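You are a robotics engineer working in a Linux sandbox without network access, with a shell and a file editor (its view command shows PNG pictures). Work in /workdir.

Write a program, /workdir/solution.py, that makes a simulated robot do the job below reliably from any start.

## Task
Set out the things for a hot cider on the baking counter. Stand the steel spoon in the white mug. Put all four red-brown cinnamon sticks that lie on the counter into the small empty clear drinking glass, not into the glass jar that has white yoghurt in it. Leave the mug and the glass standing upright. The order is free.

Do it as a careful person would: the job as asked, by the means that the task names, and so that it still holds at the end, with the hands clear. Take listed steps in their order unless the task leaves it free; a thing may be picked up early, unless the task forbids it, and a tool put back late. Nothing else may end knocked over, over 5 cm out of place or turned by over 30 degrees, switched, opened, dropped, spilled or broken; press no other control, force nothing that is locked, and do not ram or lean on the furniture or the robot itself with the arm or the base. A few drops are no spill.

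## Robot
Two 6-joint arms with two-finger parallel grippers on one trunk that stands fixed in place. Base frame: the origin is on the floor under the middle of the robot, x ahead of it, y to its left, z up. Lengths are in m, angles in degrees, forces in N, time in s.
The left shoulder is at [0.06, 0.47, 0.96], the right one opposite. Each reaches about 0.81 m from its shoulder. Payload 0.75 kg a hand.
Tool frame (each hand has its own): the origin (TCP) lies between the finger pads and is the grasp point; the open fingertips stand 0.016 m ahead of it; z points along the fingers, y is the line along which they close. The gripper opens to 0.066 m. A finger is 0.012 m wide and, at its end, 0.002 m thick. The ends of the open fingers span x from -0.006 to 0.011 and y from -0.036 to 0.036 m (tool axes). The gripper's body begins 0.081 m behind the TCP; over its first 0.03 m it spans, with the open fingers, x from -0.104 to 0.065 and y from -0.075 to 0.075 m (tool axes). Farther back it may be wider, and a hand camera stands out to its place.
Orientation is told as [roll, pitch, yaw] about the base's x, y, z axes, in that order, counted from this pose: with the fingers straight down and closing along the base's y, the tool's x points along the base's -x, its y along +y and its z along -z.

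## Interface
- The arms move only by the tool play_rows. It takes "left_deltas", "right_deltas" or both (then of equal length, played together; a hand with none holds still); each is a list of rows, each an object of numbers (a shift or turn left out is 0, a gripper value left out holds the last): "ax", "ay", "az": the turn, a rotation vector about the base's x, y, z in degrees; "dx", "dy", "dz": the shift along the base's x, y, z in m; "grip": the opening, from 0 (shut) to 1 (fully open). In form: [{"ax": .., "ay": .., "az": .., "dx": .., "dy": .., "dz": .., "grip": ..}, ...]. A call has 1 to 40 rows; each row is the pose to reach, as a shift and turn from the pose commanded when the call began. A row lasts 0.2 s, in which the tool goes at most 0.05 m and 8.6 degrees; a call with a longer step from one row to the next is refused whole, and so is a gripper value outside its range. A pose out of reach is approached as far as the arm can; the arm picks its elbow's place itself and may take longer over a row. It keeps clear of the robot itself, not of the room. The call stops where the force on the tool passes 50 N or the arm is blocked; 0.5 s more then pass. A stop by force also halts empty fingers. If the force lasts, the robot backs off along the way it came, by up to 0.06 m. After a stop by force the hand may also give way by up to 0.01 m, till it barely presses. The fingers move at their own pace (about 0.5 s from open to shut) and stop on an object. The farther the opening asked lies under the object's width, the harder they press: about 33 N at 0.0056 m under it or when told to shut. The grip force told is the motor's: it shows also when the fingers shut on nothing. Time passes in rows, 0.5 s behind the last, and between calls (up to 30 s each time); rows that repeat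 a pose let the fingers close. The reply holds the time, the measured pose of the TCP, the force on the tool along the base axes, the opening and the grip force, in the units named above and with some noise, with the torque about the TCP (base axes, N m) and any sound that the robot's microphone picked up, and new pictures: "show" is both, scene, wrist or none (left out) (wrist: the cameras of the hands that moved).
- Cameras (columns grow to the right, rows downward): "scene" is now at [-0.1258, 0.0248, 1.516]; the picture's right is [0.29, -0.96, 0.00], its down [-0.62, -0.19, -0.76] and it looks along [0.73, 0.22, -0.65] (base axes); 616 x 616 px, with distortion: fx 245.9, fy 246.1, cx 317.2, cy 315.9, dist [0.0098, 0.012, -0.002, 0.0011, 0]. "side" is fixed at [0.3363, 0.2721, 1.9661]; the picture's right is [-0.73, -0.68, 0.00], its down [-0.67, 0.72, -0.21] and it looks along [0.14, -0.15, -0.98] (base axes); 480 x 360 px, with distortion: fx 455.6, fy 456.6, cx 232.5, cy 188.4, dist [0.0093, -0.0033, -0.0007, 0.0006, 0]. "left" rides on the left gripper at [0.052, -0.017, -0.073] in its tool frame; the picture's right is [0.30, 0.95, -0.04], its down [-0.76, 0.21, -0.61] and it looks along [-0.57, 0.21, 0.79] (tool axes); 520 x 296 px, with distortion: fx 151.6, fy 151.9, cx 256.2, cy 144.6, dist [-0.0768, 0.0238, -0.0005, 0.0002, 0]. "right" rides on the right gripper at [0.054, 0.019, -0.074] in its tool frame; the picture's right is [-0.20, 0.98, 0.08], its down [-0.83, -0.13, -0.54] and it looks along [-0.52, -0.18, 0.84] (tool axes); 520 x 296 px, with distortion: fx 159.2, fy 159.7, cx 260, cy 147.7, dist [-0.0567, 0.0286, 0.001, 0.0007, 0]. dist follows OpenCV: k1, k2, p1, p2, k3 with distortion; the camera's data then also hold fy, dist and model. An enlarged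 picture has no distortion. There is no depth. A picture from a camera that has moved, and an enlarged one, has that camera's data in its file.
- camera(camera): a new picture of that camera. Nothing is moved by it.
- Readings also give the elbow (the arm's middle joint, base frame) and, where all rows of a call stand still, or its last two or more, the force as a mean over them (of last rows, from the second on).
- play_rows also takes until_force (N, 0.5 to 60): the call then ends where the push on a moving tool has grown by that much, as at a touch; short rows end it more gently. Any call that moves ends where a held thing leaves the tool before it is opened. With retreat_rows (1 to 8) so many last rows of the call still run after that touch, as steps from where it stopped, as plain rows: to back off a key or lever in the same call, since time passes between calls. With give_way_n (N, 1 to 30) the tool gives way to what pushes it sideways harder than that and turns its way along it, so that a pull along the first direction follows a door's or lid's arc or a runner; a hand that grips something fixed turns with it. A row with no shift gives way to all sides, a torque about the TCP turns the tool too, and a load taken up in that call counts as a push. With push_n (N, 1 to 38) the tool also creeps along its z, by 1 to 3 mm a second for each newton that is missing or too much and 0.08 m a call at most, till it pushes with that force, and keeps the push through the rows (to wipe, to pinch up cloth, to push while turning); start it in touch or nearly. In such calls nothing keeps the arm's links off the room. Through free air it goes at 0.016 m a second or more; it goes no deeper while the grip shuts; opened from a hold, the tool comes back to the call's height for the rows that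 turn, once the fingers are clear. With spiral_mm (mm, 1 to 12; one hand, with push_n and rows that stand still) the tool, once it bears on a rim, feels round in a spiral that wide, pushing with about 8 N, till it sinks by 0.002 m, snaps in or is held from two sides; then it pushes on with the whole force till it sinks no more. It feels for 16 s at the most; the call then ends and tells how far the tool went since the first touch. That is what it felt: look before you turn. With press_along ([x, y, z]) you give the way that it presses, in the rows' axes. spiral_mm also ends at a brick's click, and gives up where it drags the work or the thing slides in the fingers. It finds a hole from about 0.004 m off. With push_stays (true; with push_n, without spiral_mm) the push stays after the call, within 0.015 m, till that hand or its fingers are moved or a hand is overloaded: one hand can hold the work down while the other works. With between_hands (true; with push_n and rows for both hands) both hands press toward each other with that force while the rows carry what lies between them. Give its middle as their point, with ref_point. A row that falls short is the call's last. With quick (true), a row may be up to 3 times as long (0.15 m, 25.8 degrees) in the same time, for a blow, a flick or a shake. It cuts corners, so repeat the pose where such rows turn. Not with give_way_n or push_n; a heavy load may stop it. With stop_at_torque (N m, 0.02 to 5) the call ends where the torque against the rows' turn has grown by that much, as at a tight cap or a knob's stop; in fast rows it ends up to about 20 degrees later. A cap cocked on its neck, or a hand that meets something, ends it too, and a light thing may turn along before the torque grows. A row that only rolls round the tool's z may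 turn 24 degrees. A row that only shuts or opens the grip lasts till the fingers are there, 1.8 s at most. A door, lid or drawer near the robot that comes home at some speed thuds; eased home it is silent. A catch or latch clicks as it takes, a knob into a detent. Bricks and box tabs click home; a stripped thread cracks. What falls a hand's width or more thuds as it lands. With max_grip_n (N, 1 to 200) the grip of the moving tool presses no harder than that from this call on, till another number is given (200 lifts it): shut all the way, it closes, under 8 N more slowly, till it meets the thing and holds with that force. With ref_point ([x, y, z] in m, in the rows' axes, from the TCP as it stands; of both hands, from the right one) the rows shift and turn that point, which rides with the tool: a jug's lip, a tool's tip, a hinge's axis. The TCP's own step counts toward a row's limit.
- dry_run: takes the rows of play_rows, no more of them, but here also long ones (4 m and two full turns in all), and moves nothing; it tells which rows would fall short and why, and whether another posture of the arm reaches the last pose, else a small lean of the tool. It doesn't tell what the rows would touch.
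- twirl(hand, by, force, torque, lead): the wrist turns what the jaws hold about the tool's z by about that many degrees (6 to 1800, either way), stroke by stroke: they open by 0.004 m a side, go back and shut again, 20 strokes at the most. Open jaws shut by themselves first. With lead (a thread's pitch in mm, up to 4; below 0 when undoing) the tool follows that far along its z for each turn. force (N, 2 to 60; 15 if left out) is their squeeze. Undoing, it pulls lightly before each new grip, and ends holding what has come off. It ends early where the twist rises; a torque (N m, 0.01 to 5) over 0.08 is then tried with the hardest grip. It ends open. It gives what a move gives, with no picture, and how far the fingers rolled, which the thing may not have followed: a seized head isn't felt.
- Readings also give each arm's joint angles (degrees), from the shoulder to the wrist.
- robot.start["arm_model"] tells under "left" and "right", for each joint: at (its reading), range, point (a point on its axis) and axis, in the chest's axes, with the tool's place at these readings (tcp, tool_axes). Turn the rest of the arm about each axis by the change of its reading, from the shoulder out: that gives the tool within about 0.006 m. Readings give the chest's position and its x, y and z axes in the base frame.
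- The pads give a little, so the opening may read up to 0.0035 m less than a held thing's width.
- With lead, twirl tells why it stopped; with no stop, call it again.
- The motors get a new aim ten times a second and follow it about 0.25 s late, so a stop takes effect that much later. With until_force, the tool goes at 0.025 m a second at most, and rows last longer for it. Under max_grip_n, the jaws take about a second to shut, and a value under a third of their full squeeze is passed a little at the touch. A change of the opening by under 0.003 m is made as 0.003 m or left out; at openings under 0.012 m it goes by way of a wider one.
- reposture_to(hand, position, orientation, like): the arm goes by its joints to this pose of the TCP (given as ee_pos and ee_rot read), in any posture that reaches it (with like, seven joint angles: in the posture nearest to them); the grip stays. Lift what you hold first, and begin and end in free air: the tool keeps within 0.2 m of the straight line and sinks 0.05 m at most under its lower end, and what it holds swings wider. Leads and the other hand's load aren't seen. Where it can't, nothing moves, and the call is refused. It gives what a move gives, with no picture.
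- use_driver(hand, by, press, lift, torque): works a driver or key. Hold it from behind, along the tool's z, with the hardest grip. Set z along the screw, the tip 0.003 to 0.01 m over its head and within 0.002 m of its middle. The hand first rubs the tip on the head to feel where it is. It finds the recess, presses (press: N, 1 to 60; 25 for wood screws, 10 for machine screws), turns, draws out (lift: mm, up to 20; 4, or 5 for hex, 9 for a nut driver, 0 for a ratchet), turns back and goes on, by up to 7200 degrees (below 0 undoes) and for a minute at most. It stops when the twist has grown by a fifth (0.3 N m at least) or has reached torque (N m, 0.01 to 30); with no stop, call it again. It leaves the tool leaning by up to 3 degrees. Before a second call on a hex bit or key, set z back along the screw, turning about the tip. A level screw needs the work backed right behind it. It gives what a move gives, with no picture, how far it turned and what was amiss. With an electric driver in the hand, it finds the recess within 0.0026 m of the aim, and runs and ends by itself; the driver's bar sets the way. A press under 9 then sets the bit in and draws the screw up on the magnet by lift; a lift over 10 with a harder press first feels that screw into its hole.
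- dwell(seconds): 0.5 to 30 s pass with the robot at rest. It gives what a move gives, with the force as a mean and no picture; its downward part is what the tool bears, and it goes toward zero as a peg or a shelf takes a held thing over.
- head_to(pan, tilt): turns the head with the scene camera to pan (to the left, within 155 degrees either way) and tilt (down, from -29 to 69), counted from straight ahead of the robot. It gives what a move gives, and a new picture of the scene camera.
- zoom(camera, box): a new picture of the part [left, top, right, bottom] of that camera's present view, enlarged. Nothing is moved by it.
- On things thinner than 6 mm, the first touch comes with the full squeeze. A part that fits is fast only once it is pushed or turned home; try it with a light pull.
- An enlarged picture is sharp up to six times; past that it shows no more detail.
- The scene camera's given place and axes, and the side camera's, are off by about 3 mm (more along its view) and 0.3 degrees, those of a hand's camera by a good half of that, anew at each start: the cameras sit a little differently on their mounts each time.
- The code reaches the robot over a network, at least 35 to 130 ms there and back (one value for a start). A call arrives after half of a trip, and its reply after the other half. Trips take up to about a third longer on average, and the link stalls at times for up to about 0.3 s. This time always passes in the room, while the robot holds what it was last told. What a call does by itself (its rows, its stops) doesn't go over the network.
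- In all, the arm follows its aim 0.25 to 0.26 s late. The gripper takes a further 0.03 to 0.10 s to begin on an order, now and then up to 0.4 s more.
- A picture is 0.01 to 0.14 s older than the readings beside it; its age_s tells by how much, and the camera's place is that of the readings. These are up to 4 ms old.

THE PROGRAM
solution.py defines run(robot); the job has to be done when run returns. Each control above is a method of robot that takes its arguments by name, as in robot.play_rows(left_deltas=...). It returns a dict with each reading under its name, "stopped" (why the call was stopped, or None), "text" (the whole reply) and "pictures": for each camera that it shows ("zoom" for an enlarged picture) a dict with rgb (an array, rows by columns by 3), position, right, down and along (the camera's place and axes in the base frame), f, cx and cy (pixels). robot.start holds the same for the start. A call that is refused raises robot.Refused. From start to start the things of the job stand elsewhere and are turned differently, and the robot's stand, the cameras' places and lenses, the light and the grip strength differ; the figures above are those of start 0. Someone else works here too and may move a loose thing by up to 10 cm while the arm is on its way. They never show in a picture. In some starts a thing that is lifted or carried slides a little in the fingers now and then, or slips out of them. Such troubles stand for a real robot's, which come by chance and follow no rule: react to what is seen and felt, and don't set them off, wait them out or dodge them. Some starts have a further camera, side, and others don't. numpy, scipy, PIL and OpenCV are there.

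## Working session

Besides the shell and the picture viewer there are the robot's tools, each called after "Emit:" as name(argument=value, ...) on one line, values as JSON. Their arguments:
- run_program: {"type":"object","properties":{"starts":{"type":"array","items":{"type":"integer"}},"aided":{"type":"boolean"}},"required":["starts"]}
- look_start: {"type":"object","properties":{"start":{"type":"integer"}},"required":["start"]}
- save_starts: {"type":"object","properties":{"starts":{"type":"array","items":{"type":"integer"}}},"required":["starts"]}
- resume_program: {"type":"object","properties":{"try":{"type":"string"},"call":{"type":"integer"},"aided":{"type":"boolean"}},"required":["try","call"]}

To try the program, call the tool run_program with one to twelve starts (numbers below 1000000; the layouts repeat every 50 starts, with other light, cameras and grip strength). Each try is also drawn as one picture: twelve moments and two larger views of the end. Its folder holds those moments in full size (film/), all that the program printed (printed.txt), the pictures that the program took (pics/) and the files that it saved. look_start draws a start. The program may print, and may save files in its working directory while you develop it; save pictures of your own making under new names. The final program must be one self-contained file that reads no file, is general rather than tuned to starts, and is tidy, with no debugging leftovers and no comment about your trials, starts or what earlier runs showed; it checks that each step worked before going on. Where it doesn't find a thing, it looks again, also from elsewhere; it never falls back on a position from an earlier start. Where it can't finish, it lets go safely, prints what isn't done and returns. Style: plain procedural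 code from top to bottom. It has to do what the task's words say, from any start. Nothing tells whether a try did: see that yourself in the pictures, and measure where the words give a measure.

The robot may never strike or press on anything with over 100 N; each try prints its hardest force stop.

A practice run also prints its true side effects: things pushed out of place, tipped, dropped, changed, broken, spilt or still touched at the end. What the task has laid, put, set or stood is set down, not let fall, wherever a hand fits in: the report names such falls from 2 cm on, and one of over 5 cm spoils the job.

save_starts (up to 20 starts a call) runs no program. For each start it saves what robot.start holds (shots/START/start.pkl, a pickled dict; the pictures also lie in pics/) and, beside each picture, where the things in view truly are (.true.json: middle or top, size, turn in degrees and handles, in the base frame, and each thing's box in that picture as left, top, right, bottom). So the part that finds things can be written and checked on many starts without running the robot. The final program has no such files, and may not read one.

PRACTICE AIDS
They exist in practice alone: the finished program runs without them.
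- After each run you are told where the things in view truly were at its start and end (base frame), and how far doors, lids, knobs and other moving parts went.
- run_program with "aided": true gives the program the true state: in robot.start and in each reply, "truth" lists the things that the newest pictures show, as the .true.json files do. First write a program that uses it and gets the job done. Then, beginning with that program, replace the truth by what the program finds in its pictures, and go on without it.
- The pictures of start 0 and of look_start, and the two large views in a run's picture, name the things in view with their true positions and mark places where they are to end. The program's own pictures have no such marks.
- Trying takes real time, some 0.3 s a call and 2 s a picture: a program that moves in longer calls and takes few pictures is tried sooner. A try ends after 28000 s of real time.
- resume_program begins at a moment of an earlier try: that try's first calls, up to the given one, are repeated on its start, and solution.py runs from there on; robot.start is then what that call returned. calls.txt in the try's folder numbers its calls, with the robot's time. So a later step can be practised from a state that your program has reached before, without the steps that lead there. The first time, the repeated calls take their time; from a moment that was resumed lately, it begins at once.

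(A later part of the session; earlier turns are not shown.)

```bash
cd /workdir; cat src/20_find.py
```

```text
# ---------------------------------------------------------------- finding things

# Outlines of the flat things: share of the length, share of the width, height, and the outward direction.
OUTLINES = {
    "stick": np.array([[u, side / 2, 0.005, 0, side] for u in np.linspace(-0.42, 0.42, 9) for side in (-1, 1)]
                      + [[end / 2, v, 0.005, end, 0] for v in (-0.2, 0, 0.2) for end in (-1, 1)]),
    "spoon": np.array([[u, side * (0.115 - 0.16 * u), 0.0015, 0, side]
                       for u in np.linspace(-0.47, 0.15, 11) for side in (-1, 1)]
                      + [[-0.5, v, 0.0015, -1, 0] for v in (-0.1, 0, 0.1)]
                      + [[0.345 + 0.155 * x, y / 2, 0.007, x, y] for x, y, _ in unit(np.linspace(-140, 140, 15))]),
}
USUAL_SIZES = {"stick": np.array([0.071, 0.012]), "spoon": np.array([0.187, 0.04]),
               "glass": np.array([0.0315, 0.091]), "mug": np.array([0.04, 0.1])}
FLAT_LAYERS = {"stick": "red", "spoon": "pale"}


def edge(camera, layer, places, outward, reach, full):
    """How clearly a layer drops across an outline, from -1 to 1."""
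    drop = probe(camera, layer, places - reach * outward) - probe(camera, layer, places + reach * outward)
    return np.tanh(drop / full).mean(-1)


def flat_outline(camera, kind, rows):
    """Outline points and outward directions for rows of x, y, yaw, length and width."""
    u, v, height, out_u, out_v = OUTLINES[kind].T[..., None]
    x, y, yaw, long, wide = rows.T[..., None]
    along, across = unit(yaw), unit(yaw + 90)
    places = points(x, y, FLOOR) + along * u * long[..., None] + across * v * wide[..., None] + UP * height
    outward, rays = along * out_u + across * out_v, places - camera["position"]
    if kind == "stick":  # The camera sees the upper edge of a far side and the lower edge of a near one.
        places[..., 2] -= 0.0033 * np.tanh(2 * (rays * outward).sum(-1) / rays[..., 2])
    return places, outward


def find_flat(view, kind, allowed, count):
    """The best matches for a stick or the spoon that lies within the mask allowed of a top view."""
    layer, size = FLAT_LAYERS[kind], USUAL_SIZES[kind]
    seeds = ground(view, FLOOR + 0.004)[::3, ::3][(allowed & (view[layer] - blur(view[layer], 12) > 0.06))[::3, ::3]]
    yaws = np.arange(0, 180, 10) if kind == "stick" else np.arange(0, 360, 4)
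    rows = np.column_stack([np.repeat(seeds[:, :2], len(yaws), 0), np.tile(yaws, len(seeds)),
                            np.tile(size, (len(seeds) * len(yaws), 1))])
    for share in (-0.33, 0.33, -0.17, 0.17):
        rows = rows[probe(view, layer, points(*rows.T[:2], FLOOR + 0.004) + unit(rows[:, 2]) * share * size[0]) > 0.1]

    def rate(rows, reach):
        places, outward = flat_outline(view, kind, rows)
        on_wood = np.minimum(probe(view, "wood", places + 0.009 * outward).mean(-1) / 0.6, 1)
        odd_size = np.maximum(abs(rows[:, 3:] / size - 1) - [0.14, 0.4], 0).sum(-1)
        return edge(view, layer, places, outward, reach, 0.25) * on_wood - 2 * odd_size

    scores, found = rate(rows, 0.004), []
    while len(found) < count and len(rows) and scores.max() > 0.35:
        fit, score = search(lambda tries: rate(tries, 0.0018), rows[scores.argmax()], [0.003, 0.003, 3, 0.005, 0.002])
        centre = points(*fit[:2], FLOOR)
        found.append({"kind": kind, "centre": centre, "yaw": fit[2], "length": fit[3], "width": fit[4], "score": score})
        gap = points(*rows.T[:2], FLOOR) - centre
        others = (abs(gap @ unit(fit[2])) > 0.6 * size[0]) | (abs(gap @ unit(fit[2] + 90)) > 0.65 * size[1])
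        others[scores.argmax()] = False
        rows, scores = rows[others], scores[others]
    return sorted(found, key=lambda thing: -thing["score"])


def refind_flat(camera, thing):
    """A stick or the spoon as a hand camera sees it, or None if it isn't close to where it should be."""
    kind, size, along = thing["kind"], 2 * int(500 * thing["length"]) + 160, unit(thing["yaw"])
    view = add_layers(top_view([camera], thing["centre"], (size, size)), True)
    view["thing"] = 0.7 * view["red"] - 0.3 * view["light"] if kind == "stick" else view["pale"]
    view["seen"] = cv2.erode(np.float32(view["rgb"].max(-1) > 0), disc(9))
    expected = np.array([*thing["centre"][:2], thing["yaw"], thing["length"], thing["width"]])

    def rate(rows, reach):
        places, outward = flat_outline(view, kind, rows)
        seen, shift = probe(view, "seen", places), points(*(rows - expected).T[:2], 0)
        clear = edge(view, "thing", places, outward * seen[..., None], reach, 0.25) / np.maximum(seen.mean(-1), 0.6)
        return clear - np.minimum((shift @ along / 0.025) ** 2 + (length(shift) / 0.03) ** 2, 0.08)

    steps = combinations(np.arange(-0.06, 0.061, 0.004), np.arange(-0.012, 0.013, 0.002), [-8, -4, 0, 4, 8], [0], [0])
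    steps[:, :3] = steps[:, :3] @ about(2, thing["yaw"]).T
    guess = expected + steps[rate(expected + steps, 0.003).argmax()]
    fit, score = search(lambda rows: rate(rows, 0.0025), guess, [0.002, 0.002, 1.5, 0, 0])
    if score < 0.35 or abs(fit[2] - thing["yaw"]) > 8 or length(fit[:2] - expected[:2]) > 0.011:
        return None
    return dict(thing, centre=points(*fit[:2], FLOOR), yaw=fit[2], score=score)


def on_vessel(camera, rows, angles, widths, heights):
    """Points and outward directions on vessels (rows of x, y, radius, height); angle 0 faces the camera."""
    x, y, radius, height = rows.T[..., None]
    outward = unit(heading(camera["position"] - points(x, y, 0)) + angles)
    return points(x, y, FLOOR + height * heights) + outward * (radius * widths)[..., None], outward


def rim_score(camera, kind, rows, reach):
    """The glass's rim shows as a dark line, the mug's as a bright band."""
    if kind == "glass":
        rim, _ = on_vessel(camera, rows, np.linspace(-150, 150, 26), 0.965, 1)
        return np.tanh(probe(camera, "line" if reach < 0.002 else "near line", rim) / 0.5).mean(-1)
    angles = np.arange(0, 360, 20)
    outside = edge(camera, "white", *on_vessel(camera, rows, angles[5:14], 1, 1), reach, 0.25)
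    return 0.3 * outside - 0.7 * edge(camera, "light", *on_vessel(camera, rows, angles, 0.89, 1), reach, 0.15)


def vessel_score(camera, kind, rows, reach):
    """Rates the rim, the sides and the foot of the glass or the mug."""
    sides, levels, front = np.repeat([-90, 90], 5), np.tile(np.linspace(0.15, 0.85, 5), 2), np.linspace(-75, 75, 11)
    rim = rim_score(camera, kind, rows, reach)
    if kind == "glass":
        walls = edge(camera, "white", *on_vessel(camera, rows, sides, 0.86 + 0.14 * levels, levels), reach, 0.15)
        foot = edge(camera, "pale", *on_vessel(camera, rows, front, 0.85, 0.045), 0.005, 0.1)
        filled = probe(camera, "white", on_vessel(camera, rows, front, 0.5, 0.1)[0]) > 0.55
        return 0.65 * rim + 0.2 * walls + 0.15 * foot - 0.3 * filled.mean(-1)
    walls = edge(camera, "white", *on_vessel(camera, rows, sides, 1, levels), reach, 0.3)
    foot = edge(camera, "white", *on_vessel(camera, rows, front, 1, 0.06), reach, 0.5)
    body = probe(camera, "white", on_vessel(camera, rows, front, 1, np.resize([0.75, 0.15, 0.9], 11))[0])
    return (0.5 * rim + 0.2 * walls + 0.3 * foot) * np.clip(body / 0.5, 0, 1).mean(-1)


def find_vessel(view, kind, allowed, size=None):
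    """The best match for the glass or the mug that stands within the mask allowed; size fixes radius and height."""
    known = size is not None
    size = size if known else USUAL_SIZES[kind]
    spots = ground(view, FLOOR)[::4, ::4][allowed[::4, ::4]]
    rows = np.vstack([np.column_stack([spots[:, :2], np.tile(size * scale, (len(spots), 1))])
                      for scale in ([1] if known else [0.94, 1, 1.06])])
    near_rim = on_vessel(view, rows, np.array([-50, 0, 50]), 0.965, 1)[0]
    rows = rows[np.argsort(-np.median(probe(view, "near line" if kind == "glass" else "white", near_rim), 1))[:25000]]
    scores, fits = vessel_score(view, kind, rows, 0.004), []
    for _ in range(5):
        guess = rows[scores.argmax()]
        spread = [0.004, 0.003, 0, 0] if known else [0.004, 0.003, 0.0015, 0.004]
        fits.append(search(lambda tries: vessel_score(view, kind, tries, 0.0015)
                           - 2 * np.maximum(abs(tries[:, 2:] / size - 1) - 0.13, 0).sum(-1), guess, spread))
        scores[length(rows[:, :2] - guess[:2]) < 0.007] = -1
    fit, score = max(fits, key=lambda result: result[1])
    return {"kind": kind, "centre": points(*fit[:2], FLOOR), "size": fit[2:], "score": score}


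def measure_glass(camera, glass):
    """Slides the rim along its line of sight till the thin line round the glass's inner bottom fits as well."""
    eye, rim = camera["position"], glass["centre"] + UP * glass["size"][1]
    heights = np.arange(0.078, 0.106, 0.0003)
    scale = (eye[2] - FLOOR - heights) / (eye[2] - rim[2])
    rows = np.column_stack([(eye + np.outer(scale, rim - eye))[:, :2], glass["size"][0] * scale, heights])
    camera["grey"] = np.log(blur(camera["rgb"].mean(-1), 0.6) + 4)
    arc, outward = on_vessel(camera, rows, np.linspace(140, 220, 49), 0.76, 0.062)
    beside = np.minimum(probe(camera, "grey", arc + 0.002 * outward), probe(camera, "grey", arc - 0.002 * outward))
    scores = np.tanh((beside - probe(camera, "grey", arc)) / 0.08).mean(-1) - ((heights - 0.091) / 0.03) ** 2
    best = rows[scores.argmax()]
    return dict(glass, centre=points(*best[:2], FLOOR), size=best[2:])


def refind_glass(camera, glass):
    """The glass by its rim as a hand camera sees it, close to where it should be."""
    view = add_layers(top_view([camera], glass["centre"] + UP * glass["size"][1], (160, 160)), True)
    guess = [*glass["centre"][:2], *glass["size"]]
    guess, _ = search(lambda rows: rim_score(view, "glass", rows, 0.003), guess, [0.004, 0.004, 0, 0])
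    fit, score = search(lambda rows: rim_score(view, "glass", rows, 0.0015), guess, [0.002, 0.002, 0, 0])
    return dict(glass, centre=points(*fit[:2], FLOOR), score=score)


def mug_has_moved(before, now, mug):
    """Whether white has turned into wood or wood into white about the mug, between two pictures from one place."""
    middle = mug["centre"] + 0.035 * unit(heading(mug["centre"] - now["position"]))
    views = [add_layers(top_view([camera], middle, (220, 170)), True) for camera in (before, now)]
    white = [(view["white"] > 0.5) & (view["light"] > 0) for view in views]
    wood = [(view["white"] < 0.25) & (view["wood"] > 0) for view in views]
    changed = np.uint8(white[0] & wood[1] | wood[0] & white[1])
    return cv2.morphologyEx(changed, cv2.MORPH_OPEN, disc(5)).sum() > 600


def room_from_sticks(camera, places):
    """How far at least these places are from anything that the camera sees red."""
    camera["apart"] = ndimage.distance_transform_edt(blur(camera["red"], 1.5) < 0.17)
    return probe(camera, "apart", places) * ((places - camera["position"]) @ camera["along"]) / camera["f"]


def find_handle(view, mug):
    """Where the mug's handle may be: the directions in which no wood shows through its place."""
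    out, up = np.array([[1.3, 0.82], [1.65, 0.8], [1.85, 0.62], [1.85, 0.42], [1.65, 0.27], [1.3, 0.25]]).T[..., None]
    handles = mug["centre"] + unit(np.arange(0, 360, 6))[:, None] * out * mug["size"][0] + UP * up * mug["size"][1]
    return handles[probe(view, "wood", handles).mean(-1) < 0.3, 1]


def find_front(view):
    """For each pixel of the top view, how far behind the counter's front edge it lies."""
    rows, ys = combinations(np.arange(0.17, 0.56, 0.004), np.arange(-0.3, 0.3, 0.01)), np.linspace(-0.4, 0.4, 41)
    lines = points(rows[:, :1] + rows[:, 1:] * ys, ys, FLOOR)
    scores = sum(edge(view, "wood", lines, unit(180), reach, 1) for reach in (0.005, 0.015, 0.06))
    offset, slope = rows[scores.argmax()]
    places = ground(view, FLOOR)
    return places[..., 0] - offset - slope * places[..., 1] - 0.03


def disc(size):
    return cv2.getStructuringElement(cv2.MORPH_ELLIPSE, (size, size))


def bare_counter(view, behind):
    """The wood that hangs together with the counter's front, without things of a like colour."""
    sharp = sum(np.hypot(*np.gradient(blur(view[layer], 1))) / limit for layer, limit in (("light", 0.09), ("pale", 0.09)))
    plain = cv2.erode(np.uint8((blur(view["wood"], 1.5) > 0.5) & (sharp < 1) & (behind > -0.01)), disc(9))
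    labels, count = ndimage.label(plain)
    keep = (np.bincount(labels.ravel()) > 20000) | (np.bincount(labels[behind < 0.02], minlength=count + 1) > 0)
    keep[0] = False
    return (cv2.dilate(np.uint8(keep[labels]), disc(11)) > 0) & (behind > 0)
```

```bash
cd /workdir; cat src/30_arms.py src/40_plan.py
```

```text
# ---------------------------------------------------------------- the arms

HANDS = ("left", "right")
SHOULDERS = {"left": np.array([0.06, 0.47, 0.96]), "right": np.array([0.06, -0.47, 0.96])}
UPPER_ARM, UPPER_ARM_BEND, FOREARM = np.hypot(0.06, 0.3), np.degrees(np.arctan2(0.06, 0.3)), 0.3
WRIST_TO_TIP, TCP_TO_TIP, FULL_OPENING = 0.216, 0.016, 0.066
JOINT_LIMITS = np.array([[-150, -95, 26, -165, 14, -170], [150, 67, 170, 165, 123, 170]])
EASY_JOINTS = np.array([[-100, -70, 50, -120, 30, -158], [100, 55, 155, 120, 110, 158]])


def about(axis, angle):
    """Rotation matrices about the y (1) or z (2) axis."""
    a, b, angle = (axis + 1) % 3, (axis + 2) % 3, np.radians(angle)
    turn = np.zeros(np.shape(angle) + (3, 3))
    turn[..., axis, axis] = 1
    turn[..., a, a] = turn[..., b, b] = np.cos(angle)
    turn[..., b, a], turn[..., a, b] = np.sin(angle), -np.sin(angle)
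    return turn


def tool_turn(bearing, tilt, roll):
    """Tool axes with the fingers raised by tilt from straight down toward a bearing; at roll 0 the camera is below."""
    return about(2, bearing) @ about(1, 180 - tilt) @ about(2, roll)


def forward(hand, joints):
    """Fingertip, tool axes and elbow of the ideal arm."""
    waist, shoulder, elbow, twist, bend, roll = np.moveaxis(joints, -1, 0)
    elbow_place = SHOULDERS[hand] + UPPER_ARM * (about(2, waist) @ about(1, shoulder + UPPER_ARM_BEND))[..., 2]
    forearm = about(2, waist) @ about(1, shoulder + elbow)
    turn = forearm @ about(2, twist) @ about(1, bend) @ about(2, roll)
    return elbow_place + FOREARM * forearm[..., 2] + WRIST_TO_TIP * turn[..., 2], turn, elbow_place


def inverse(hand, tip, turn):
    """Joints of the ideal arm; a pose out of reach gives a stretched elbow, which is beyond JOINT_LIMITS."""
    wrist = tip - WRIST_TO_TIP * turn[..., 2] - SHOULDERS[hand]
    fold = np.arccos(np.clip((length(wrist) ** 2 - UPPER_ARM ** 2 - FOREARM ** 2) / (2 * UPPER_ARM * FOREARM), -1, 1))
    lean = np.arccos(wrist[..., 2] / length(wrist)) - np.arctan2(FOREARM * np.sin(fold), UPPER_ARM + FOREARM * np.cos(fold))
    rest = np.swapaxes(about(2, heading(wrist)) @ about(1, np.degrees(lean + fold)), -1, -2) @ turn
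    return np.stack([heading(wrist), np.degrees(lean) - UPPER_ARM_BEND, np.degrees(fold) + UPPER_ARM_BEND,
                     heading(rest[..., 2]), np.degrees(np.arccos(np.clip(rest[..., 2, 2], -1, 1))),
                     heading(rest[..., 2, :] * [-1, 1, 1])], -1)


def strain(joints):
    """Cost of a posture: none well within the joints' ranges, infinite beyond them."""
    near = np.maximum((joints[..., None, :] - EASY_JOINTS) / (JOINT_LIMITS - EASY_JOINTS), 0).max(-2)
    return np.where(near.max(-1) > 1, np.inf, (near ** 2) @ [1, 1, 3, 1, 2, 1])


def motor_aim(hand, joints, ways):
    """What the soft joints must be told to come to rest at joints against gravity and friction."""
    tip, turn, elbow = forward(hand, joints + np.vstack([np.zeros(6), 0.01 * np.eye(6)]))
    energy = 9.81 * (elbow + 1.2 * (tip - WRIST_TO_TIP * turn[..., 2]) + 0.064 * turn[..., 2])[:, 2]
    torque = (energy[0] - energy[1:]) / np.radians(0.01)
    friction = [0.14, 0.51, 0.22, 0.12, 0.16, 0.13] + abs(torque) * [0, 0.09, 0.05, 0, 0, 0]
    return joints - torque * [0, 0.17, 0.14, 0.8, 0.5, 0] + ways * friction


# ---------------------------------------------------------------- where the hands truly are

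# All places are told in a map that the scene camera draws on a plane at the nominal height FLOOR. What lies between
# that map and an arm's readings is unknown at first and is learned from the hand's camera and by touch.
# The local errors are those that change with the arm's posture.
FLOOR = 0.9
DOUBTS = {"joints": [0.8, 0.25, 0.35, 2.6, 1.6, 2.9], "camera": [0.002, 0.0015, 0.003],
          "shift": [0.008, 0.006, 0.004], "turn": [0.2, 0.3, 0.4], "counter height": [0.012],
          "local joints": [0.12, 0.06, 0.08, 0.2, 0.3, 0.2], "local shift": [0.0008] * 3}
SIGMAS = np.concatenate(list(DOUBTS.values()))
PARTS = np.repeat(list(DOUBTS), [len(doubt) for doubt in DOUBTS.values()])
ERRORS = {hand: np.zeros(len(SIGMAS)) for hand in HANDS}
COVARIANCE = {hand: np.diag(SIGMAS ** 2) for hand in HANDS}
NOW = {}


def map_errors(errors):
    """The joints' offsets, and the shift, turn and scale about the scene camera that lead on to the map."""
    depth = NOW["eye"][2] - FLOOR
    return (errors[PARTS == "joints"] + errors[PARTS == "local joints"],
            errors[PARTS == "shift"] + errors[PARTS == "local shift"],
            Rot.from_rotvec(errors[PARTS == "turn"], degrees=True).as_matrix(),
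            depth / (depth - errors[PARTS == "counter height"]))


def pose_of(hand, joints, more_errors=0):
    """Fingertips and tool axes in the map when the arm reads these joints."""
    offsets, shift, twist, scale = map_errors(ERRORS[hand] + more_errors)
    tip, turn, _ = forward(hand, joints + offsets)
    return NOW["eye"] + scale * (tip + shift - NOW["eye"]) @ twist.T, twist @ turn


def joints_for(hand, tip, turn):
    """The joint readings that bring the fingertips to a pose in the map."""
    offsets, shift, twist, scale = map_errors(ERRORS[hand])
    return inverse(hand, NOW["eye"] + (tip - NOW["eye"]) @ twist / scale - shift, twist.T @ turn) - offsets


def read_pose(hand):
    turn = Rot.from_euler("xyz", NOW[hand + "_ee_rot"], degrees=True).as_matrix() @ tool_turn(0, 0, 0)
    return NOW[hand + "_ee_pos"] + TCP_TO_TIP * turn[:, 2], turn


def joints_now(hand):
    return inverse(hand, *read_pose(hand))


def pose_now(hand):
    return pose_of(hand, joints_now(hand))


def error_effects(hand, of_camera):
    """How each unknown shifts and turns the hand's present pose, or that of its camera."""
    (tip, turn), joints, columns = pose_now(hand), joints_now(hand), []
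    for step in np.diag(SIGMAS) * 0.01:
        new_tip, new_turn = pose_of(hand, joints, step)
        columns.append(np.r_[new_tip - tip, Rot.from_matrix(new_turn @ turn.T).as_rotvec()] / step.sum())
    effects = np.array(columns).T
    effects[:3, PARTS == "camera"] = turn * of_camera
    return effects


def forget(hand, parts=("local joints", "local shift")):
    kept = ~np.isin(PARTS, parts)
    ERRORS[hand] = ERRORS[hand] * kept
    COVARIANCE[hand] = COVARIANCE[hand] * np.outer(kept, kept) + np.diag(SIGMAS ** 2 * ~kept)


def learn(hand, effects, surprise, noise):
    """One step of a Kalman filter; a measurement that is too unlikely is left out."""
    covariance = COVARIANCE[hand]
    weight = np.linalg.inv(effects @ covariance @ effects.T + noise)
    if surprise @ weight @ surprise > 20 + 5 * len(surprise):
        return False
    gain = covariance @ effects.T @ weight
    ERRORS[hand], COVARIANCE[hand] = ERRORS[hand] + gain @ surprise, covariance - gain @ effects @ covariance
    return True


def moved(camera, pivot, change):
    """The camera shifted by change[:3] and turned by the rotation vector change[3:] about a pivot."""
    turn = Rot.from_rotvec(change[3:]).as_matrix()
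    right, down, along = (turn @ axes(camera)).T
    return dict(camera, position=pivot + change[:3] + turn @ (camera["position"] - pivot), right=right, down=down, along=along)


def in_map(hand, camera):
    """A hand camera's picture with the camera put where it truly is."""
    (read_tip, read_turn), (tip, turn) = read_pose(hand), pose_now(hand)
    shift = tip - read_tip + turn @ ERRORS[hand][PARTS == "camera"]
    return moved(camera, read_tip, np.r_[shift, Rot.from_matrix(turn @ read_turn.T).as_rotvec()])


def grain(light, mask):
    """The wood's pattern within a mask, freed of shading and contrast."""
    def mean(image, sigma):
        return blur(image * mask, sigma) / (blur(mask, sigma) + 1e-4)

    detail = mean(light, 1.1) - mean(light, 3.3)
    return detail / np.sqrt(mean(detail ** 2, 5.5) + 1e-4)


def coarse_pair(camera, scene, factor):
    """A hand camera's picture shrunk by a factor, and the map of the bare counter blurred to go with it."""
    small = dict(camera, rgb=cv2.resize(camera["rgb"], None, fx=1 / factor, fy=1 / factor, interpolation=cv2.INTER_AREA),
                 f=camera["f"] / factor, cx=(camera["cx"] + 0.5) / factor - 0.5, cy=(camera["cy"] + 0.5) / factor - 0.5)
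    view = scene["view"]
    add_layers(small, probe(view, "bare", ground(small, FLOOR)) > 0.5)
    small.update(wood=cv2.erode(small["wood"], np.ones((3, 3))) > 0, light=np.log(small["rgb"][..., 1] + np.float32(4)))
    light = blur(np.log(view["rgb"][..., 1] + 4) * view["bare"], 0.6 * factor) / (blur(view["bare"], 0.6 * factor) + 1e-4)
    return small, dict(view, light=np.dstack([light, view["bare"]]))


def both_grains(camera, view):
    """The grain as the camera sees it and as the map foretells it, where both show wood."""
    places = ground(camera, FLOOR)
    foretold = warp(view["light"], project(view, places))
    mask = camera["wood"] & (foretold[..., 1] > 0.99)
    return grain(camera["light"], mask), grain(foretold[..., 0], mask), ndimage.binary_erosion(mask), places


def match_grain(small, view, pivot, change, stiffness):
    """Refines a change of the camera's pose till the grains agree. Returns their likeness, the change and its weight."""
    for _ in range(10):
        camera = moved(small, pivot, change)
        seen, foretold, mask, places = both_grains(camera, view)
        if mask.mean() < 0.03:
            return 0, change, stiffness
        down, right = (slope[mask] for slope in np.gradient((seen + foretold) / 2))
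        x, y, depth = ((places[mask] - camera["position"]) @ axes(camera)).T
        pull = (points(right, down, -(right * x + down * y) / depth) * camera["f"] / depth[:, None]) @ axes(camera).T
        effects = np.hstack([pull, np.cross(places[mask] - pivot - change[:3], pull)])
        misfit = (seen - foretold)[mask]
        weights = 0.28 / (1 + (misfit / 0.6) ** 2)
        weight = effects.T @ (effects * weights[:, None]) + stiffness
        change = change + 1.3 * np.linalg.solve(weight, effects.T @ (weights * misfit) - stiffness @ change)
    return np.corrcoef(seen[mask], foretold[mask])[0, 1], change, weight


def locate_hand(hand, picture, scene):
    """Learns where the hand is by matching the wood grain in its camera's picture with the map."""
    camera, pivot, effects = in_map(hand, picture), pose_now(hand)[0], error_effects(hand, True)
    doubt = 1.5 * effects @ COVARIANCE[hand] @ effects.T + np.diag(np.square([0.003] * 3 + [0.012] * 3))
    unsure = np.trace(doubt[3:, 3:]) > np.radians(3) ** 2
    small, view = coarse_pair(camera, scene, 4)
    guesses, likeness = RANDOM.multivariate_normal(np.zeros(6), doubt, 400 if unsure else 20), []
    for guess in guesses:
        seen, foretold, mask, _ = both_grains(moved(small, pivot, guess), view)
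        likeness.append((seen * foretold)[mask].sum())
    stiffness = np.linalg.inv(2 * doubt)
    best = max((match_grain(small, view, pivot, guess, stiffness)
                for guess in guesses[np.argsort(likeness)[-10 if unsure else -2:]]), key=lambda match: match[0])
    for factor in (2, 1):
        best = match_grain(*coarse_pair(camera, scene, factor), pivot, best[1], stiffness)
    noise = np.diag(np.square([0.0005] * 3 + [0.001] * 3)) + 10 * np.linalg.inv(best[2])
    return best[0] > 0.5 and learn(hand, effects, best[1], noise)


# ---------------------------------------------------------------- planning

# The hand as balls (place in tool axes from the fingertips, radius).
BODY = np.array([[x, y, -0.111, 0.017] for x in (-0.008, 0.014) for y in (-0.064, -0.032, 0, 0.032, 0.064)]
                + [[x, y, -0.066, 0.016] for x in (-0.017, 0.017) for y in (-0.025, 0.025)]
                + [[0.056, y, -0.099, 0.015] for y in (-0.018, 0.018)]
                + [[-0.085, 0, -0.134, 0.035], [-0.045, 0, -0.15, 0.02]]
                + [[0, 0, -0.146, 0.035], [0, 0, -0.18, 0.037], [0, 0, -0.216, 0.042]])
PAST_FINGERS = np.array([-0.052, 0, 0.088])  # From the hand's camera to the fingertips.
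ROOM_CORNER, ROOM_CELL, ROOM_CELLS = np.array([0.15, -0.7, FLOOR]), 0.01, (80, 140, 50)
GRASP_TILTS = {"stick": (45, 38, 30), "spoon": (15, 5, 25, -5, -15)}
VESSEL_OF = {"stick": "glass", "spoon": "mug"}
INNER_BOTTOM = 0.006


def finger_edges(gap):
    """Points along the outer edges of the fingers, which widen and thicken from their tips."""
    return np.array([[x * (0.006 + 0.41 * back) + 0.003 - 0.05 * back, y * (gap / 2 + 0.002 + 0.42 * back), -back]
                     for back in np.arange(0, 0.051, 0.005) for x in (-1, 1) for y in (-1, 1)])


def carried(local, tip, turn):
    """Where points that ride with the tool are, for each of its poses."""
    return tip[..., None, :] + local @ np.swapaxes(turn, -1, -2)


def spine(thing):
    """Points along a stick or the spoon, with its half width at each."""
    shares = np.linspace(-0.45, 0.45, 9)
    widths = np.where(shares > 0.2, 0.018, 0.007) if thing["kind"] == "spoon" else np.full(9, 0.006)
    return thing["centre"] + np.outer(shares * thing["length"], unit(thing["yaw"])), widths


def posts_of(things):
    """Things as upright cylinders: x, y, radius and top."""
    posts = [np.zeros((0, 4))]
    for thing in things:
        if "size" in thing:
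            posts.append([[*thing["centre"][:2], thing["size"][0], FLOOR + thing["size"][1]]])
            posts += [[[x, y, 0.012, z + 0.008]] for x, y, z in thing.get("handle", [])]
        else:
            places, widths = spine(thing)
            posts.append(np.column_stack([places[:, :2], widths, places[:, 2] + 0.011]))
    return np.vstack(posts)


def tightness(room, wanted):
    return 9 * np.maximum(1 - room / wanted, 0) ** 2


def room_from_clutter(scene, places):
    return ndimage.map_coordinates(scene["room"], np.moveaxis((places - ROOM_CORNER) / ROOM_CELL, -1, 0), order=1, mode="nearest")


def room_from_things(scene, places, skip=None):
    """Distance from places to the nearest of the job's things, but for the thing skip."""
    room = np.ones(places.shape[:-1])
    for x, y, radius, top in posts_of(thing for thing in things_of(scene) if thing is not skip):
        beside, above = np.hypot(places[..., 0] - x, places[..., 1] - y) - radius, places[..., 2] - top
        room = np.minimum(room, np.where((beside > 0) & (above > 0), np.hypot(beside, above), np.maximum(beside, above)))
    return room


def crowding(scene, balls, radii, wanted):
    """Cost of balls that come nearer than wanted to anything. The map of the clutter is rough and counts for less."""
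    sure = np.minimum(room_from_things(scene, balls), balls[..., 2] - FLOOR + 0.012) - radii
    rough = np.maximum(room_from_clutter(scene, balls) - radii, -0.02)
    return tightness(sure.min(-1), wanted) + 0.5 * tightness(rough.min(-1), wanted)


def arm_balls(hand, joints):
    """The gripper's body and the forearm as balls and their radii."""
    balls = carried(BODY[:, :3], *pose_of(hand, joints))
    forearm = balls[..., -1:, :] + (forward(hand, joints)[2][..., None, :] - balls[..., -1:, :]) * [[0.2], [0.4], [0.6]]
    return np.concatenate([balls, forearm], -2), np.r_[BODY[:, 3], [0.035] * 3]


def pose_cost(scene, hand, stages, turns):
    """Cost of going straight through stages, each of which holds a place of the fingertips for each of the turns."""
    joints = np.array([joints_for(hand, tips, turns) for tips in stages])
    cost = np.where(np.ptp(joints, axis=0).max(-1) < 60, strain(joints).max(0), np.inf)
    reached = np.isfinite(cost)
    cost[reached] += crowding(scene, *arm_balls(hand, joints[:, reached]), 0.03).max(0)
    return cost


def grasp_poses(thing, centres, yaws, grasps):
    """Tool poses for grasps: rows of tilt, skew against the thing's length, and distance back from its middle."""
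    tilt, skew, back = np.moveaxis(grasps, -1, 0)
    lowest_corner = np.sin(np.radians(tilt)) * np.where(tilt > 0, 0.009, -0.003)
    tips = centres - unit(yaws) * back[..., None] + UP * lowest_corner[..., None]
    return tips, tool_turn(yaws + skew, tilt, 0)


def opening_for(skew):
    return 0.028 + 0.0003 * abs(skew)


def grasp_cost(scene, hand, thing, centres, yaws, grasps):
    """Cost of the hand's being at the counter with a thing that lies at these centres and points along these yaws."""
    tips, turns = grasp_poses(thing, centres, yaws, grasps)
    cost = pose_cost(scene, hand, [tips, tips + 0.06 * UP], turns) + (grasps[..., 1] / 17) ** 2
    reached = np.isfinite(cost)
    fingers = carried(finger_edges(opening_for(0)), tips[reached], turns[reached])
    room = np.minimum(room_from_things(scene, fingers, thing), np.maximum(room_from_clutter(scene, fingers), 0))
    cost[reached] += 0.3 * tightness(room.min(-1), 0.006)
    return cost + 4 * thing["misses"] * RANDOM.random(cost.shape)  # After a miss, another grasp gets its chance.


def load_of(thing, grasp):
    """The held thing: its free end in tool axes from the fingertips, and the direction toward that end."""
    tip, turn = grasp_poses(thing, np.zeros(3), 0, grasp * [1, 0, 1])
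    return {"kind": thing["kind"], "length": thing["length"], "along": unit(0) @ turn,
            "end": (points(thing["length"] / 2, 0, 0.005) - tip) @ turn}


def load_points(load):
    """Points along the edges of the held thing, in tool axes."""
    backs = np.linspace(0, load["length"], 15)
    widths = np.full(15, 0.006)
    if load["kind"] == "spoon":
        widths = np.interp(backs / load["length"], [0, 0.07, 0.15, 0.23, 0.31], [0.006, 0.017, 0.02, 0.017, 0.006])
    face = np.cross(load["along"], [0, 1, 0])
    return np.vstack([load["end"] - np.outer(backs, load["along"]) + np.outer(widths, [0, y, 0]) + 0.004 * x * face
                      for x in (-1, 1) for y in (-1, 1)])


def wall_room(vessel, places):
    """How far places, told from the middle of a vessel's foot, stay inside or above its wall."""
    radius, height = vessel["size"]
    out, above = length(places[..., :2]), places[..., 2] - height
    inner = radius * (0.92 + 0.17 * np.minimum(above, 0) / height if vessel["kind"] == "glass" else 0.88)
    return np.where(above > 0, np.hypot(np.maximum(np.maximum(inner - out, out - radius), 0), above), inner - out)


def rate_ends(vessel, load, turn, ends):
    """Cost of letting the load go with its free end at these places, told from the middle of the vessel's foot."""
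    local = (np.vstack([finger_edges(0.012), load_points(load)]) - load["end"]) @ turn.T
    room = wall_room(vessel, ends[:, None] + local).min(-1)
    return tightness(room, 0.008) + ((ends[:, 2] - INNER_BOTTOM) / 0.02) ** 2 - 10 * room


def put_stages(vessel, load, turns, bearings, ends):
    """The fingertips' places on the way in: short of the vessel to look into it, above it, and where they let go."""
    tips = vessel["centre"] + ends - turns @ load["end"]
    hovers = tips + UP * (vessel["size"][1] + 0.018 - ends[..., 2:])
    peeks = hovers + 0.008 * UP
    if load["kind"] == "stick":
        sights = turns @ PAST_FINGERS
        short = np.maximum(0.05 - 0.09 * (sights * unit(bearings)).sum(-1) / np.minimum(sights[..., 2], -0.07), 0.04)
        peeks[..., :2] = (vessel["centre"] - short[..., None] * unit(bearings))[..., :2]
    return peeks, hovers, tips


def plan_put(scene, hand, load):
    """The best way for a hand to stand its load in the vessel."""
    vessel, plans = scene[VESSEL_OF[load["kind"]]], []
    bearings = np.arange(-120, 121, 4)
    ends = combinations(np.arange(-0.024, 0.025, 0.002), [0], INNER_BOTTOM + np.arange(0.002, 0.04, 0.002))
    for tilt in range(10, 91, 5):
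        along = tool_turn(0, tilt, 180) @ load["along"]
        lean = np.degrees(np.arctan2(along[0], -along[2]))
        if abs(lean) < 27:
            rates, turns = rate_ends(vessel, load, tool_turn(0, tilt, 180), ends), tool_turn(bearings, tilt, 180)
            peeks, hovers, tips = put_stages(vessel, load, turns, bearings, about(2, bearings) @ ends[rates.argmin()])
            costs = pose_cost(scene, hand, [tips, hovers, peeks], turns) + rates.min() + (lean / 25) ** 2 + (bearings / 150) ** 2
            best = costs.argmin()
            plans.append({"cost": costs[best], "turn": turns[best], "peek": peeks[best], "bearing": bearings[best], "tilt": tilt})
    return min(plans, key=lambda plan: plan["cost"], default={"cost": np.inf})


def plan_spot(vessel, load, plan, cameras):
    """Where in the vessel the load goes: clear of the wall, and of the sticks that these cameras see in it."""
    across = np.arange(-0.024, 0.025, 0.002)
    ends = combinations(across, across, INNER_BOTTOM + np.arange(0.002, 0.04, 0.003))
    ends = ends[wall_room(vessel, ends) > 0.007]
    cost = rate_ends(vessel, load, plan["turn"], ends)
    if load["kind"] == "stick":
        shaft = ends[:, None] * [1, 1, 0] + np.outer(np.linspace(0.012, vessel["size"][1], 20), UP)
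        room = np.max([room_from_sticks(camera, camera["glass"] + shaft) for camera in cameras], 0)
        held = shaft[..., 2] > ends[:, 2:] - 0.004
        cost += (tightness(room, 0.014) * (0.6 + held * (shaft[..., 2] / 0.035) ** 2)).max(-1)
        cost -= 120 * np.minimum(abs(ends @ unit(plan["bearing"] + 90)), 0.009)
    return put_stages(vessel, load, plan["turn"], plan["bearing"], ends[cost.argmin()])[1:]


def end_grasps(scene, hand, thing):
    """The grasps with which a hand can stand the thing in its vessel, and what that will cost."""
    back = thing["length"] / 2 - 0.013 if thing["kind"] == "stick" else scene["mug"]["size"][1] + 0.012 - thing["length"] / 2
    grasps = combinations(GRASP_TILTS[thing["kind"]], [0], [back])
    if (hand, thing["kind"]) not in scene:
        scene[hand, thing["kind"]] = np.array([plan_put(scene, hand, load_of(thing, grasp))["cost"] for grasp in grasps])
    return grasps, scene[hand, thing["kind"]] + ((grasps[:, 0] - grasps[0, 0]) / 15) ** 2


def direct_plans(scene, thing, centres, yaws, skews):
    """Cost, hand, yaw and grasp of the best one-handed way into the vessel from each of these places."""
    ends, costs, choices = (0, 180) if thing["kind"] == "stick" else (0,), [], []
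    for hand in HANDS:
        grasps, put_costs = end_grasps(scene, hand, thing)
        index, skew, end = combinations(np.arange(len(grasps)), skews, ends).T
        grasps = grasps[index] + np.outer(skew, [0, 1, 0])
        costs.append(grasp_cost(scene, hand, thing, centres[:, None], yaws[:, None] + end, grasps) + put_costs[index])
        choices += [(hand, *choice) for choice in zip(end, grasps)]
    return [(row.min(), *choices[row.argmin()]) for row in np.hstack(costs)]


def plan_direct(scene, thing):
    skews = (0, -12, 12, -24, 24) if thing["kind"] == "stick" else (0, -10, 10)
    cost, hand, end, grasp = direct_plans(scene, thing, thing["centre"][None], np.array([thing["yaw"]]), skews)[0]
    return {"cost": cost, "thing": thing, "hand": hand, "end": end, "grasp": grasp}


def free_places(scene, thing):
    """Centres and yaws at which the thing could lie on the bare counter between the arms."""
    x, y, yaws = combinations(np.arange(0.3, 0.6, 0.03), np.arange(-0.36, 0.37, 0.04), np.arange(0, 360, 15)).T
    places = points(x, y, FLOOR + 0.005)[:, None] + unit(yaws)[:, None] * np.linspace(-0.5, 0.5, 7)[:, None] * thing["length"]
    room = np.minimum(room_from_things(scene, places, thing), room_from_clutter(scene, places))
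    free = (room > 0.035) & (probe(scene["view"], "behind", places) > 0.04)
    return points(x, y, FLOOR)[free.all(-1)], yaws[free.all(-1)]


def plan_relay(scene, thing):
    """The best way to lay a thing down elsewhere, so that it can then be taken as the vessel needs it."""
    centres, yaws = free_places(scene, thing)
    onward = np.array([plan[0] for plan in direct_plans(scene, thing, centres, yaws, (0,))])
    handy = np.argsort(onward)[:400]
    centres, yaws, onward = centres[handy], yaws[handy], onward[handy] + 2 * length(centres[handy] - thing["centre"])
    is_stick, best = thing["kind"] == "stick", {"cost": np.inf}
    for hand in HANDS:
        for end, tilt in combinations((0, 180), (-30, -15, 0, 15, 30, 45) if is_stick else (-25, -12, 0, 12, 25)):
            grasps = combinations([tilt], (0, -15, 15, -28, 28) if is_stick else (0, -10, 10), [0.0])
            taking = grasp_cost(scene, hand, thing, thing["centre"], thing["yaw"] + end, grasps)
            if taking.min() < best["cost"] and len(centres):
                laying = onward + grasp_cost(scene, hand, thing, centres, yaws + end, grasps[0])
                cost = taking.min() + laying.min() + (tilt / (90 if is_stick else 25)) ** 2
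                if cost < best["cost"]:
                    best = {"cost": cost, "thing": thing, "hand": hand, "end": end, "grasp": grasps[taking.argmin()],
                            "lay": grasp_poses(thing, centres[laying.argmin()], yaws[laying.argmin()] + end, grasps[0])}
    return best


def plan_route(scene, hand, goal, load=None):
    """Postures from the present one to a goal, arching up and toward the shoulder as far as is needed."""
    ends = np.array([joints_now(hand), goal])
    share = np.linspace(0, 1, 25)[:, None]
    arch, share = np.minimum(np.minimum(share, 1 - share) / 0.2, 1), np.clip(1.25 * share - 0.125, 0, 1)
    tips, turns, _ = forward(hand, ends * [0, 1, 1, 1, 1, 1])
    wrists = tips - WRIST_TO_TIP * turns[..., 2]
    detours = combinations([0, 0.05, -0.05, -0.11, -0.18], [0], [0, 0.03, 0.06, 0.1, 0.15, 0.22])
    wrists = wrists[0] + share * (wrists[1] - wrists[0]) + arch * detours[:, None]
    routes = np.tile(ends[0] + share * (ends[1] - ends[0]), (len(detours), 1, 1))
    routes[..., 1:3] = inverse(hand, wrists + WRIST_TO_TIP * UP, np.eye(3))[..., 1:3]
    routes[..., 1:3] += np.maximum(min(40, *ends[:, 2]) - routes[..., 2:3], 0) * [-0.5, 1]
    raised = (routes[0, :, 1:3] - routes[..., 1:3]).sum(-1) * np.cos(np.radians(routes[..., 3]))
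    routes[..., 4] = np.clip(routes[..., 4] + raised, min(30, *ends[:, 4]), max(118, *ends[:, 4]))
    between = routes[:, 2:-2]
    low = finger_edges(0.03)[::5] if load is None else np.vstack([finger_edges(0.01)[::5], load_points(load)[::7]])
    low = carried(low, *pose_of(hand, between))
    cost = crowding(scene, *arm_balls(hand, between), 0.05) + crowding(scene, low, 0, 0.05) + np.minimum(strain(between), 10) / 5
    if load is not None:  # What slips out should land on the counter, and not from high up.
        behind = probe(scene["view"], "behind", points(low[..., 0], low[..., 1], FLOOR)).mean(-1)
        cost += 3 * np.clip(1 - behind / 0.07, 0, 1) + 3 * low[..., 2].mean(-1)
    return routes[(cost.mean(1) + 0.3 * cost.max(1) + 4 * length(detours)).argmin(), 1:]


def plan_show(scene, hand, load, put):
    """A pose on the way to the vessel in which the scene camera sees the load from the side, against bare wood."""
    x, y, bearing = combinations(np.arange(0.3, 0.62, 0.03), np.arange(-0.48, 0.49, 0.04), np.arange(-100, 101, 10)).T
    turns = tool_turn(bearing, put["tilt"], 180)
    tips = points(x, y, FLOOR + 0.06 - (put["turn"] @ load["end"])[2])
    hanging, sight, side = carried(load_points(load)[:9:2], tips, turns), heading(tips - NOW["eye"]), np.sign(SHOULDERS[hand][1])
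    cost = pose_cost(scene, hand, [tips], turns) + crowding(scene, hanging, 0, 0.05)
    cost += tightness(side * (sight - bearing), 70) + 4 * (1 - probe(scene["view"], "bare", hanging).mean(-1))
    cost += 0.3 * tightness(probe(scene["view"], "behind", points(x, y, FLOOR)), 0.09) + 3 * length(tips - put["peek"])
    cost += (abs(joints_for(hand, tips, turns) - joints_for(hand, put["peek"], put["turn"])).max(-1) / 150) ** 2
    return tips[cost.argmin()], turns[cost.argmin()]
```

```bash
cd /workdir; cat src/50_survey.py src/60_move.py
```

```text
# ---------------------------------------------------------------- the scene

def things_of(scene):
    return [scene["glass"], scene["mug"]] + scene["sticks"] + scene["spoons"]


def mark_clutter(view, scene):
    """Adds a layer to a top view that tells where the counter is hidden by something other than the job's things."""
    hidden = np.uint8((view["bare"] == 0) & (scene["view"]["behind"] > 0))
    for x, y, radius, top in posts_of(things_of(scene)):
        shell = np.vstack([points(x, y, z) + (radius + 0.005) * unit(np.arange(0, 360, 20)) for z in (FLOOR, top)])
        cv2.fillConvexPoly(hidden, cv2.convexHull(np.int32(project(view, shell))), 0)
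    labels, _ = ndimage.label(hidden)
    hidden[(np.bincount(labels.ravel()) < 700)[labels]] = 0
    hidden = cv2.morphologyEx(cv2.morphologyEx(hidden, cv2.MORPH_CLOSE, disc(45)), cv2.MORPH_OPEN, disc(21))
    view["clear"] = 1 - np.float32(hidden)


def map_room(scene):
    """For each cell of the room over the counter, its distance from the clutter."""
    mark_clutter(scene["view"], scene)
    cells = ROOM_CORNER + ROOM_CELL * np.moveaxis(np.indices(ROOM_CELLS), 0, -1)
    solid = np.logical_and.accumulate(probe(scene["view"], "clear", cells) < 0.5, -1) & (cells[..., 2] < FLOOR + 0.27)
    solid[[0, -1]] = solid[:, [0, -1]] = False
    return ROOM_CELL * (ndimage.distance_transform_edt(~solid) - 0.5)


def call(control, **arguments):
    """Calls one of the robot's controls and keeps its readings."""
    reply = control(**arguments)
    NOW.update(reply)
    return reply


def hand_picture(robot, hand):
    return pinhole(call(robot.camera, camera=hand)["pictures"][hand])


def zoom_at(robot, place, half, name="scene", camera=None):
    """An enlarged picture that takes in half a width to either side of a place; camera is that camera's whole view."""
    camera = camera or NOW["scene camera"]
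    size = np.array(camera["rgb"].shape[1::-1])
    reach = size / size[1] * half * camera["f"] / ((place - camera["position"]) @ camera["along"])
    box = np.clip(np.clip(project(camera, place), 0, size) + [-reach, reach], 0, size)
    return pinhole(call(robot.zoom, camera=name, box=[int(side) for side in box.ravel()])["pictures"]["zoom"])


def look_at_vessel(robot, vessel, within, size):
    """Finds a vessel in a close picture, within a distance of where it was."""
    kind, middle = vessel["kind"], vessel["centre"] + 0.05 * UP
    camera, side = zoom_at(robot, middle, 0.09 + within), int(2000 * within) + 280
    view = top_view([camera], vessel["centre"] + 0.06 * unit(heading(middle - NOW["eye"])), (side, side))
    add_layers(view, True)
    found = find_vessel(view, kind, length(ground(view, FLOOR) - vessel["centre"]) < within, size)
    if kind == "mug":
        return dict(found, handle=find_handle(view, found))
    return measure_glass(camera, found) if size is None else found


def survey(robot, earlier):
    """Maps the counter with the scene camera and finds the things of the job on it."""
    tiles = [zoom_at(robot, points(0.5, y, FLOOR), 0.28) for y in (0.45, 0, -0.45)]
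    view = top_view(tiles, points(0.55, 0, FLOOR), (800, 1400))
    x, y, _ = np.moveaxis(ground(view, FLOOR), -1, 0)
    add_layers(view, (x > 0.4) & (x < 0.7))
    view["behind"] = find_front(view)
    view["bare"] = np.float32(bare_counter(view, view["behind"]))
    allowed, scene = (view["behind"] > -0.005) & (x < 0.82) & (abs(y) < 0.62), {"view": view}
    for kind in ("glass", "mug"):
        size = earlier[kind]["size"] if earlier else None
        scene[kind] = look_at_vessel(robot, find_vessel(view, kind, allowed, size), 0.02, size)
    glass = scene["glass"]
    shell = on_vessel(view, np.r_[glass["centre"][:2], glass["size"]], np.arange(0, 360, 10), 1, np.arange(36) % 2)[0]
    outside = cv2.fillConvexPoly(np.uint8(allowed), cv2.convexHull(np.int32(project(view, shell))), 0) > 0
    scene["sticks"] = [stick for stick in find_flat(view, "stick", outside, 7) if stick["score"] > 0.55][:4]
    scene["spoons"] = [spoon for spoon in find_flat(view, "spoon", allowed, 2) if spoon["score"] > 0.65][:1]
    scene["sticks"] = [stick for stick in scene["sticks"] if probe(view, "bare", stick["centre"] + 0.06 * unit(np.arange(0, 360, 10))).mean() > 0.55]
    scene["room"] = map_room(scene)
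    for hand in HANDS:
        forget(hand)
        locate_hand(hand, hand_picture(robot, hand), scene)
    return scene


# ---------------------------------------------------------------- moving

# Per hand: the posture that it is held at, the ways in which its joints last turned, and the motors' aim.
HELD_AT = {}


def poses_between(hand, start, aims, pace):
    """Poses of the TCP that lead through these motor aims in steps that the arm accepts."""
    poses = [forward(hand, start)[:2]]
    for aim in aims:
        for count in range(1, 200):
            tips, turns, _ = forward(hand, np.linspace(start, aim, count + 1))
            steps = Rot.from_matrix(turns[1:] @ np.swapaxes(turns[:-1], 1, 2)).magnitude()
            if length(np.diff(tips, axis=0)).max() < pace and max(np.degrees(steps).max(), abs(aim - start).max() / count) < 8:
                break
        poses += zip(tips[1:], turns[1:])
        start = aim
    return [(tip - TCP_TO_TIP * turn[:, 2], turn) for tip, turn in poses]


def hold_at(hand, joints, ways):
    HELD_AT[hand] = joints, ways, motor_aim(hand, joints, ways)


def play(robot, hand, postures, opening=None, pace=0.04, pressing=False, **options):
    """Moves an arm through postures. Returns whether it got through without a stop."""
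    (joints, ways, start), aims = HELD_AT[hand], []
    for posture in postures:
        ways, joints = np.clip(ways + (posture - joints) / 0.1, -1, 1), posture
        aims.append(motor_aim(hand, joints, ways))
    poses = poses_between(hand, start, aims, pace)
    grip = {} if opening is None else {"grip": float(np.clip(opening / FULL_OPENING, 0, 1))}
    for first in range(0, len(poses) - 1, 40):
        origin, attitude = poses[first]
        steps = [np.r_[place - origin, Rot.from_matrix(turn @ attitude.T).as_rotvec(degrees=True)]
                 for place, turn in poses[first + 1:first + 41]]
        rows = [dict(zip(("dx", "dy", "dz", "ax", "ay", "az"), step.tolist()), **grip) for step in steps]
        if call(robot.play_rows, **{hand + "_deltas": rows}, **options)["stopped"]:
            HELD_AT[hand] = joints_now(hand), ways, joints_now(hand)
            return False
    hold_at(hand, joints if pressing else joints_now(hand), ways)
    return True


def straight(robot, hand, tip, turn, **options):
    """Moves the fingertips along a straight line."""
    start, attitude = pose_of(hand, HELD_AT[hand][0])
    shares = np.linspace(0, 1, 2 + int(length(tip - start) / 0.015))[1:, None]
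    turns = Rot.from_rotvec(shares * Rot.from_matrix(turn @ attitude.T).as_rotvec()).as_matrix() @ attitude
    return play(robot, hand, joints_for(hand, start + shares * (tip - start), turns), **options)


def settle(robot, hand, tip, turn, **options):
    """Goes straight to a pose and corrects till the fingertips are there."""
    for wanted in (0.0018, 0.002, 0.003, 0.006):
        if not straight(robot, hand, tip, turn, **options):
            return False
        if length((pose_now(hand)[0] - tip) * [1, 1, 0.5]) < wanted:
            return True
    return False


def travel(robot, scene, hand, tip, turn, load=None, **options):
    forget(hand)
    return play(robot, hand, plan_route(scene, hand, joints_for(hand, tip, turn), load), **options)


def set_fingers(robot, hand, opening, **options):
    return play(robot, hand, [HELD_AT[hand][0]] * 3, opening, pressing=True, **options)


def rest_pose(hand):
    return SHOULDERS[hand] + [0.2, 0, 0.25], tool_turn(0, 10, 0)
```

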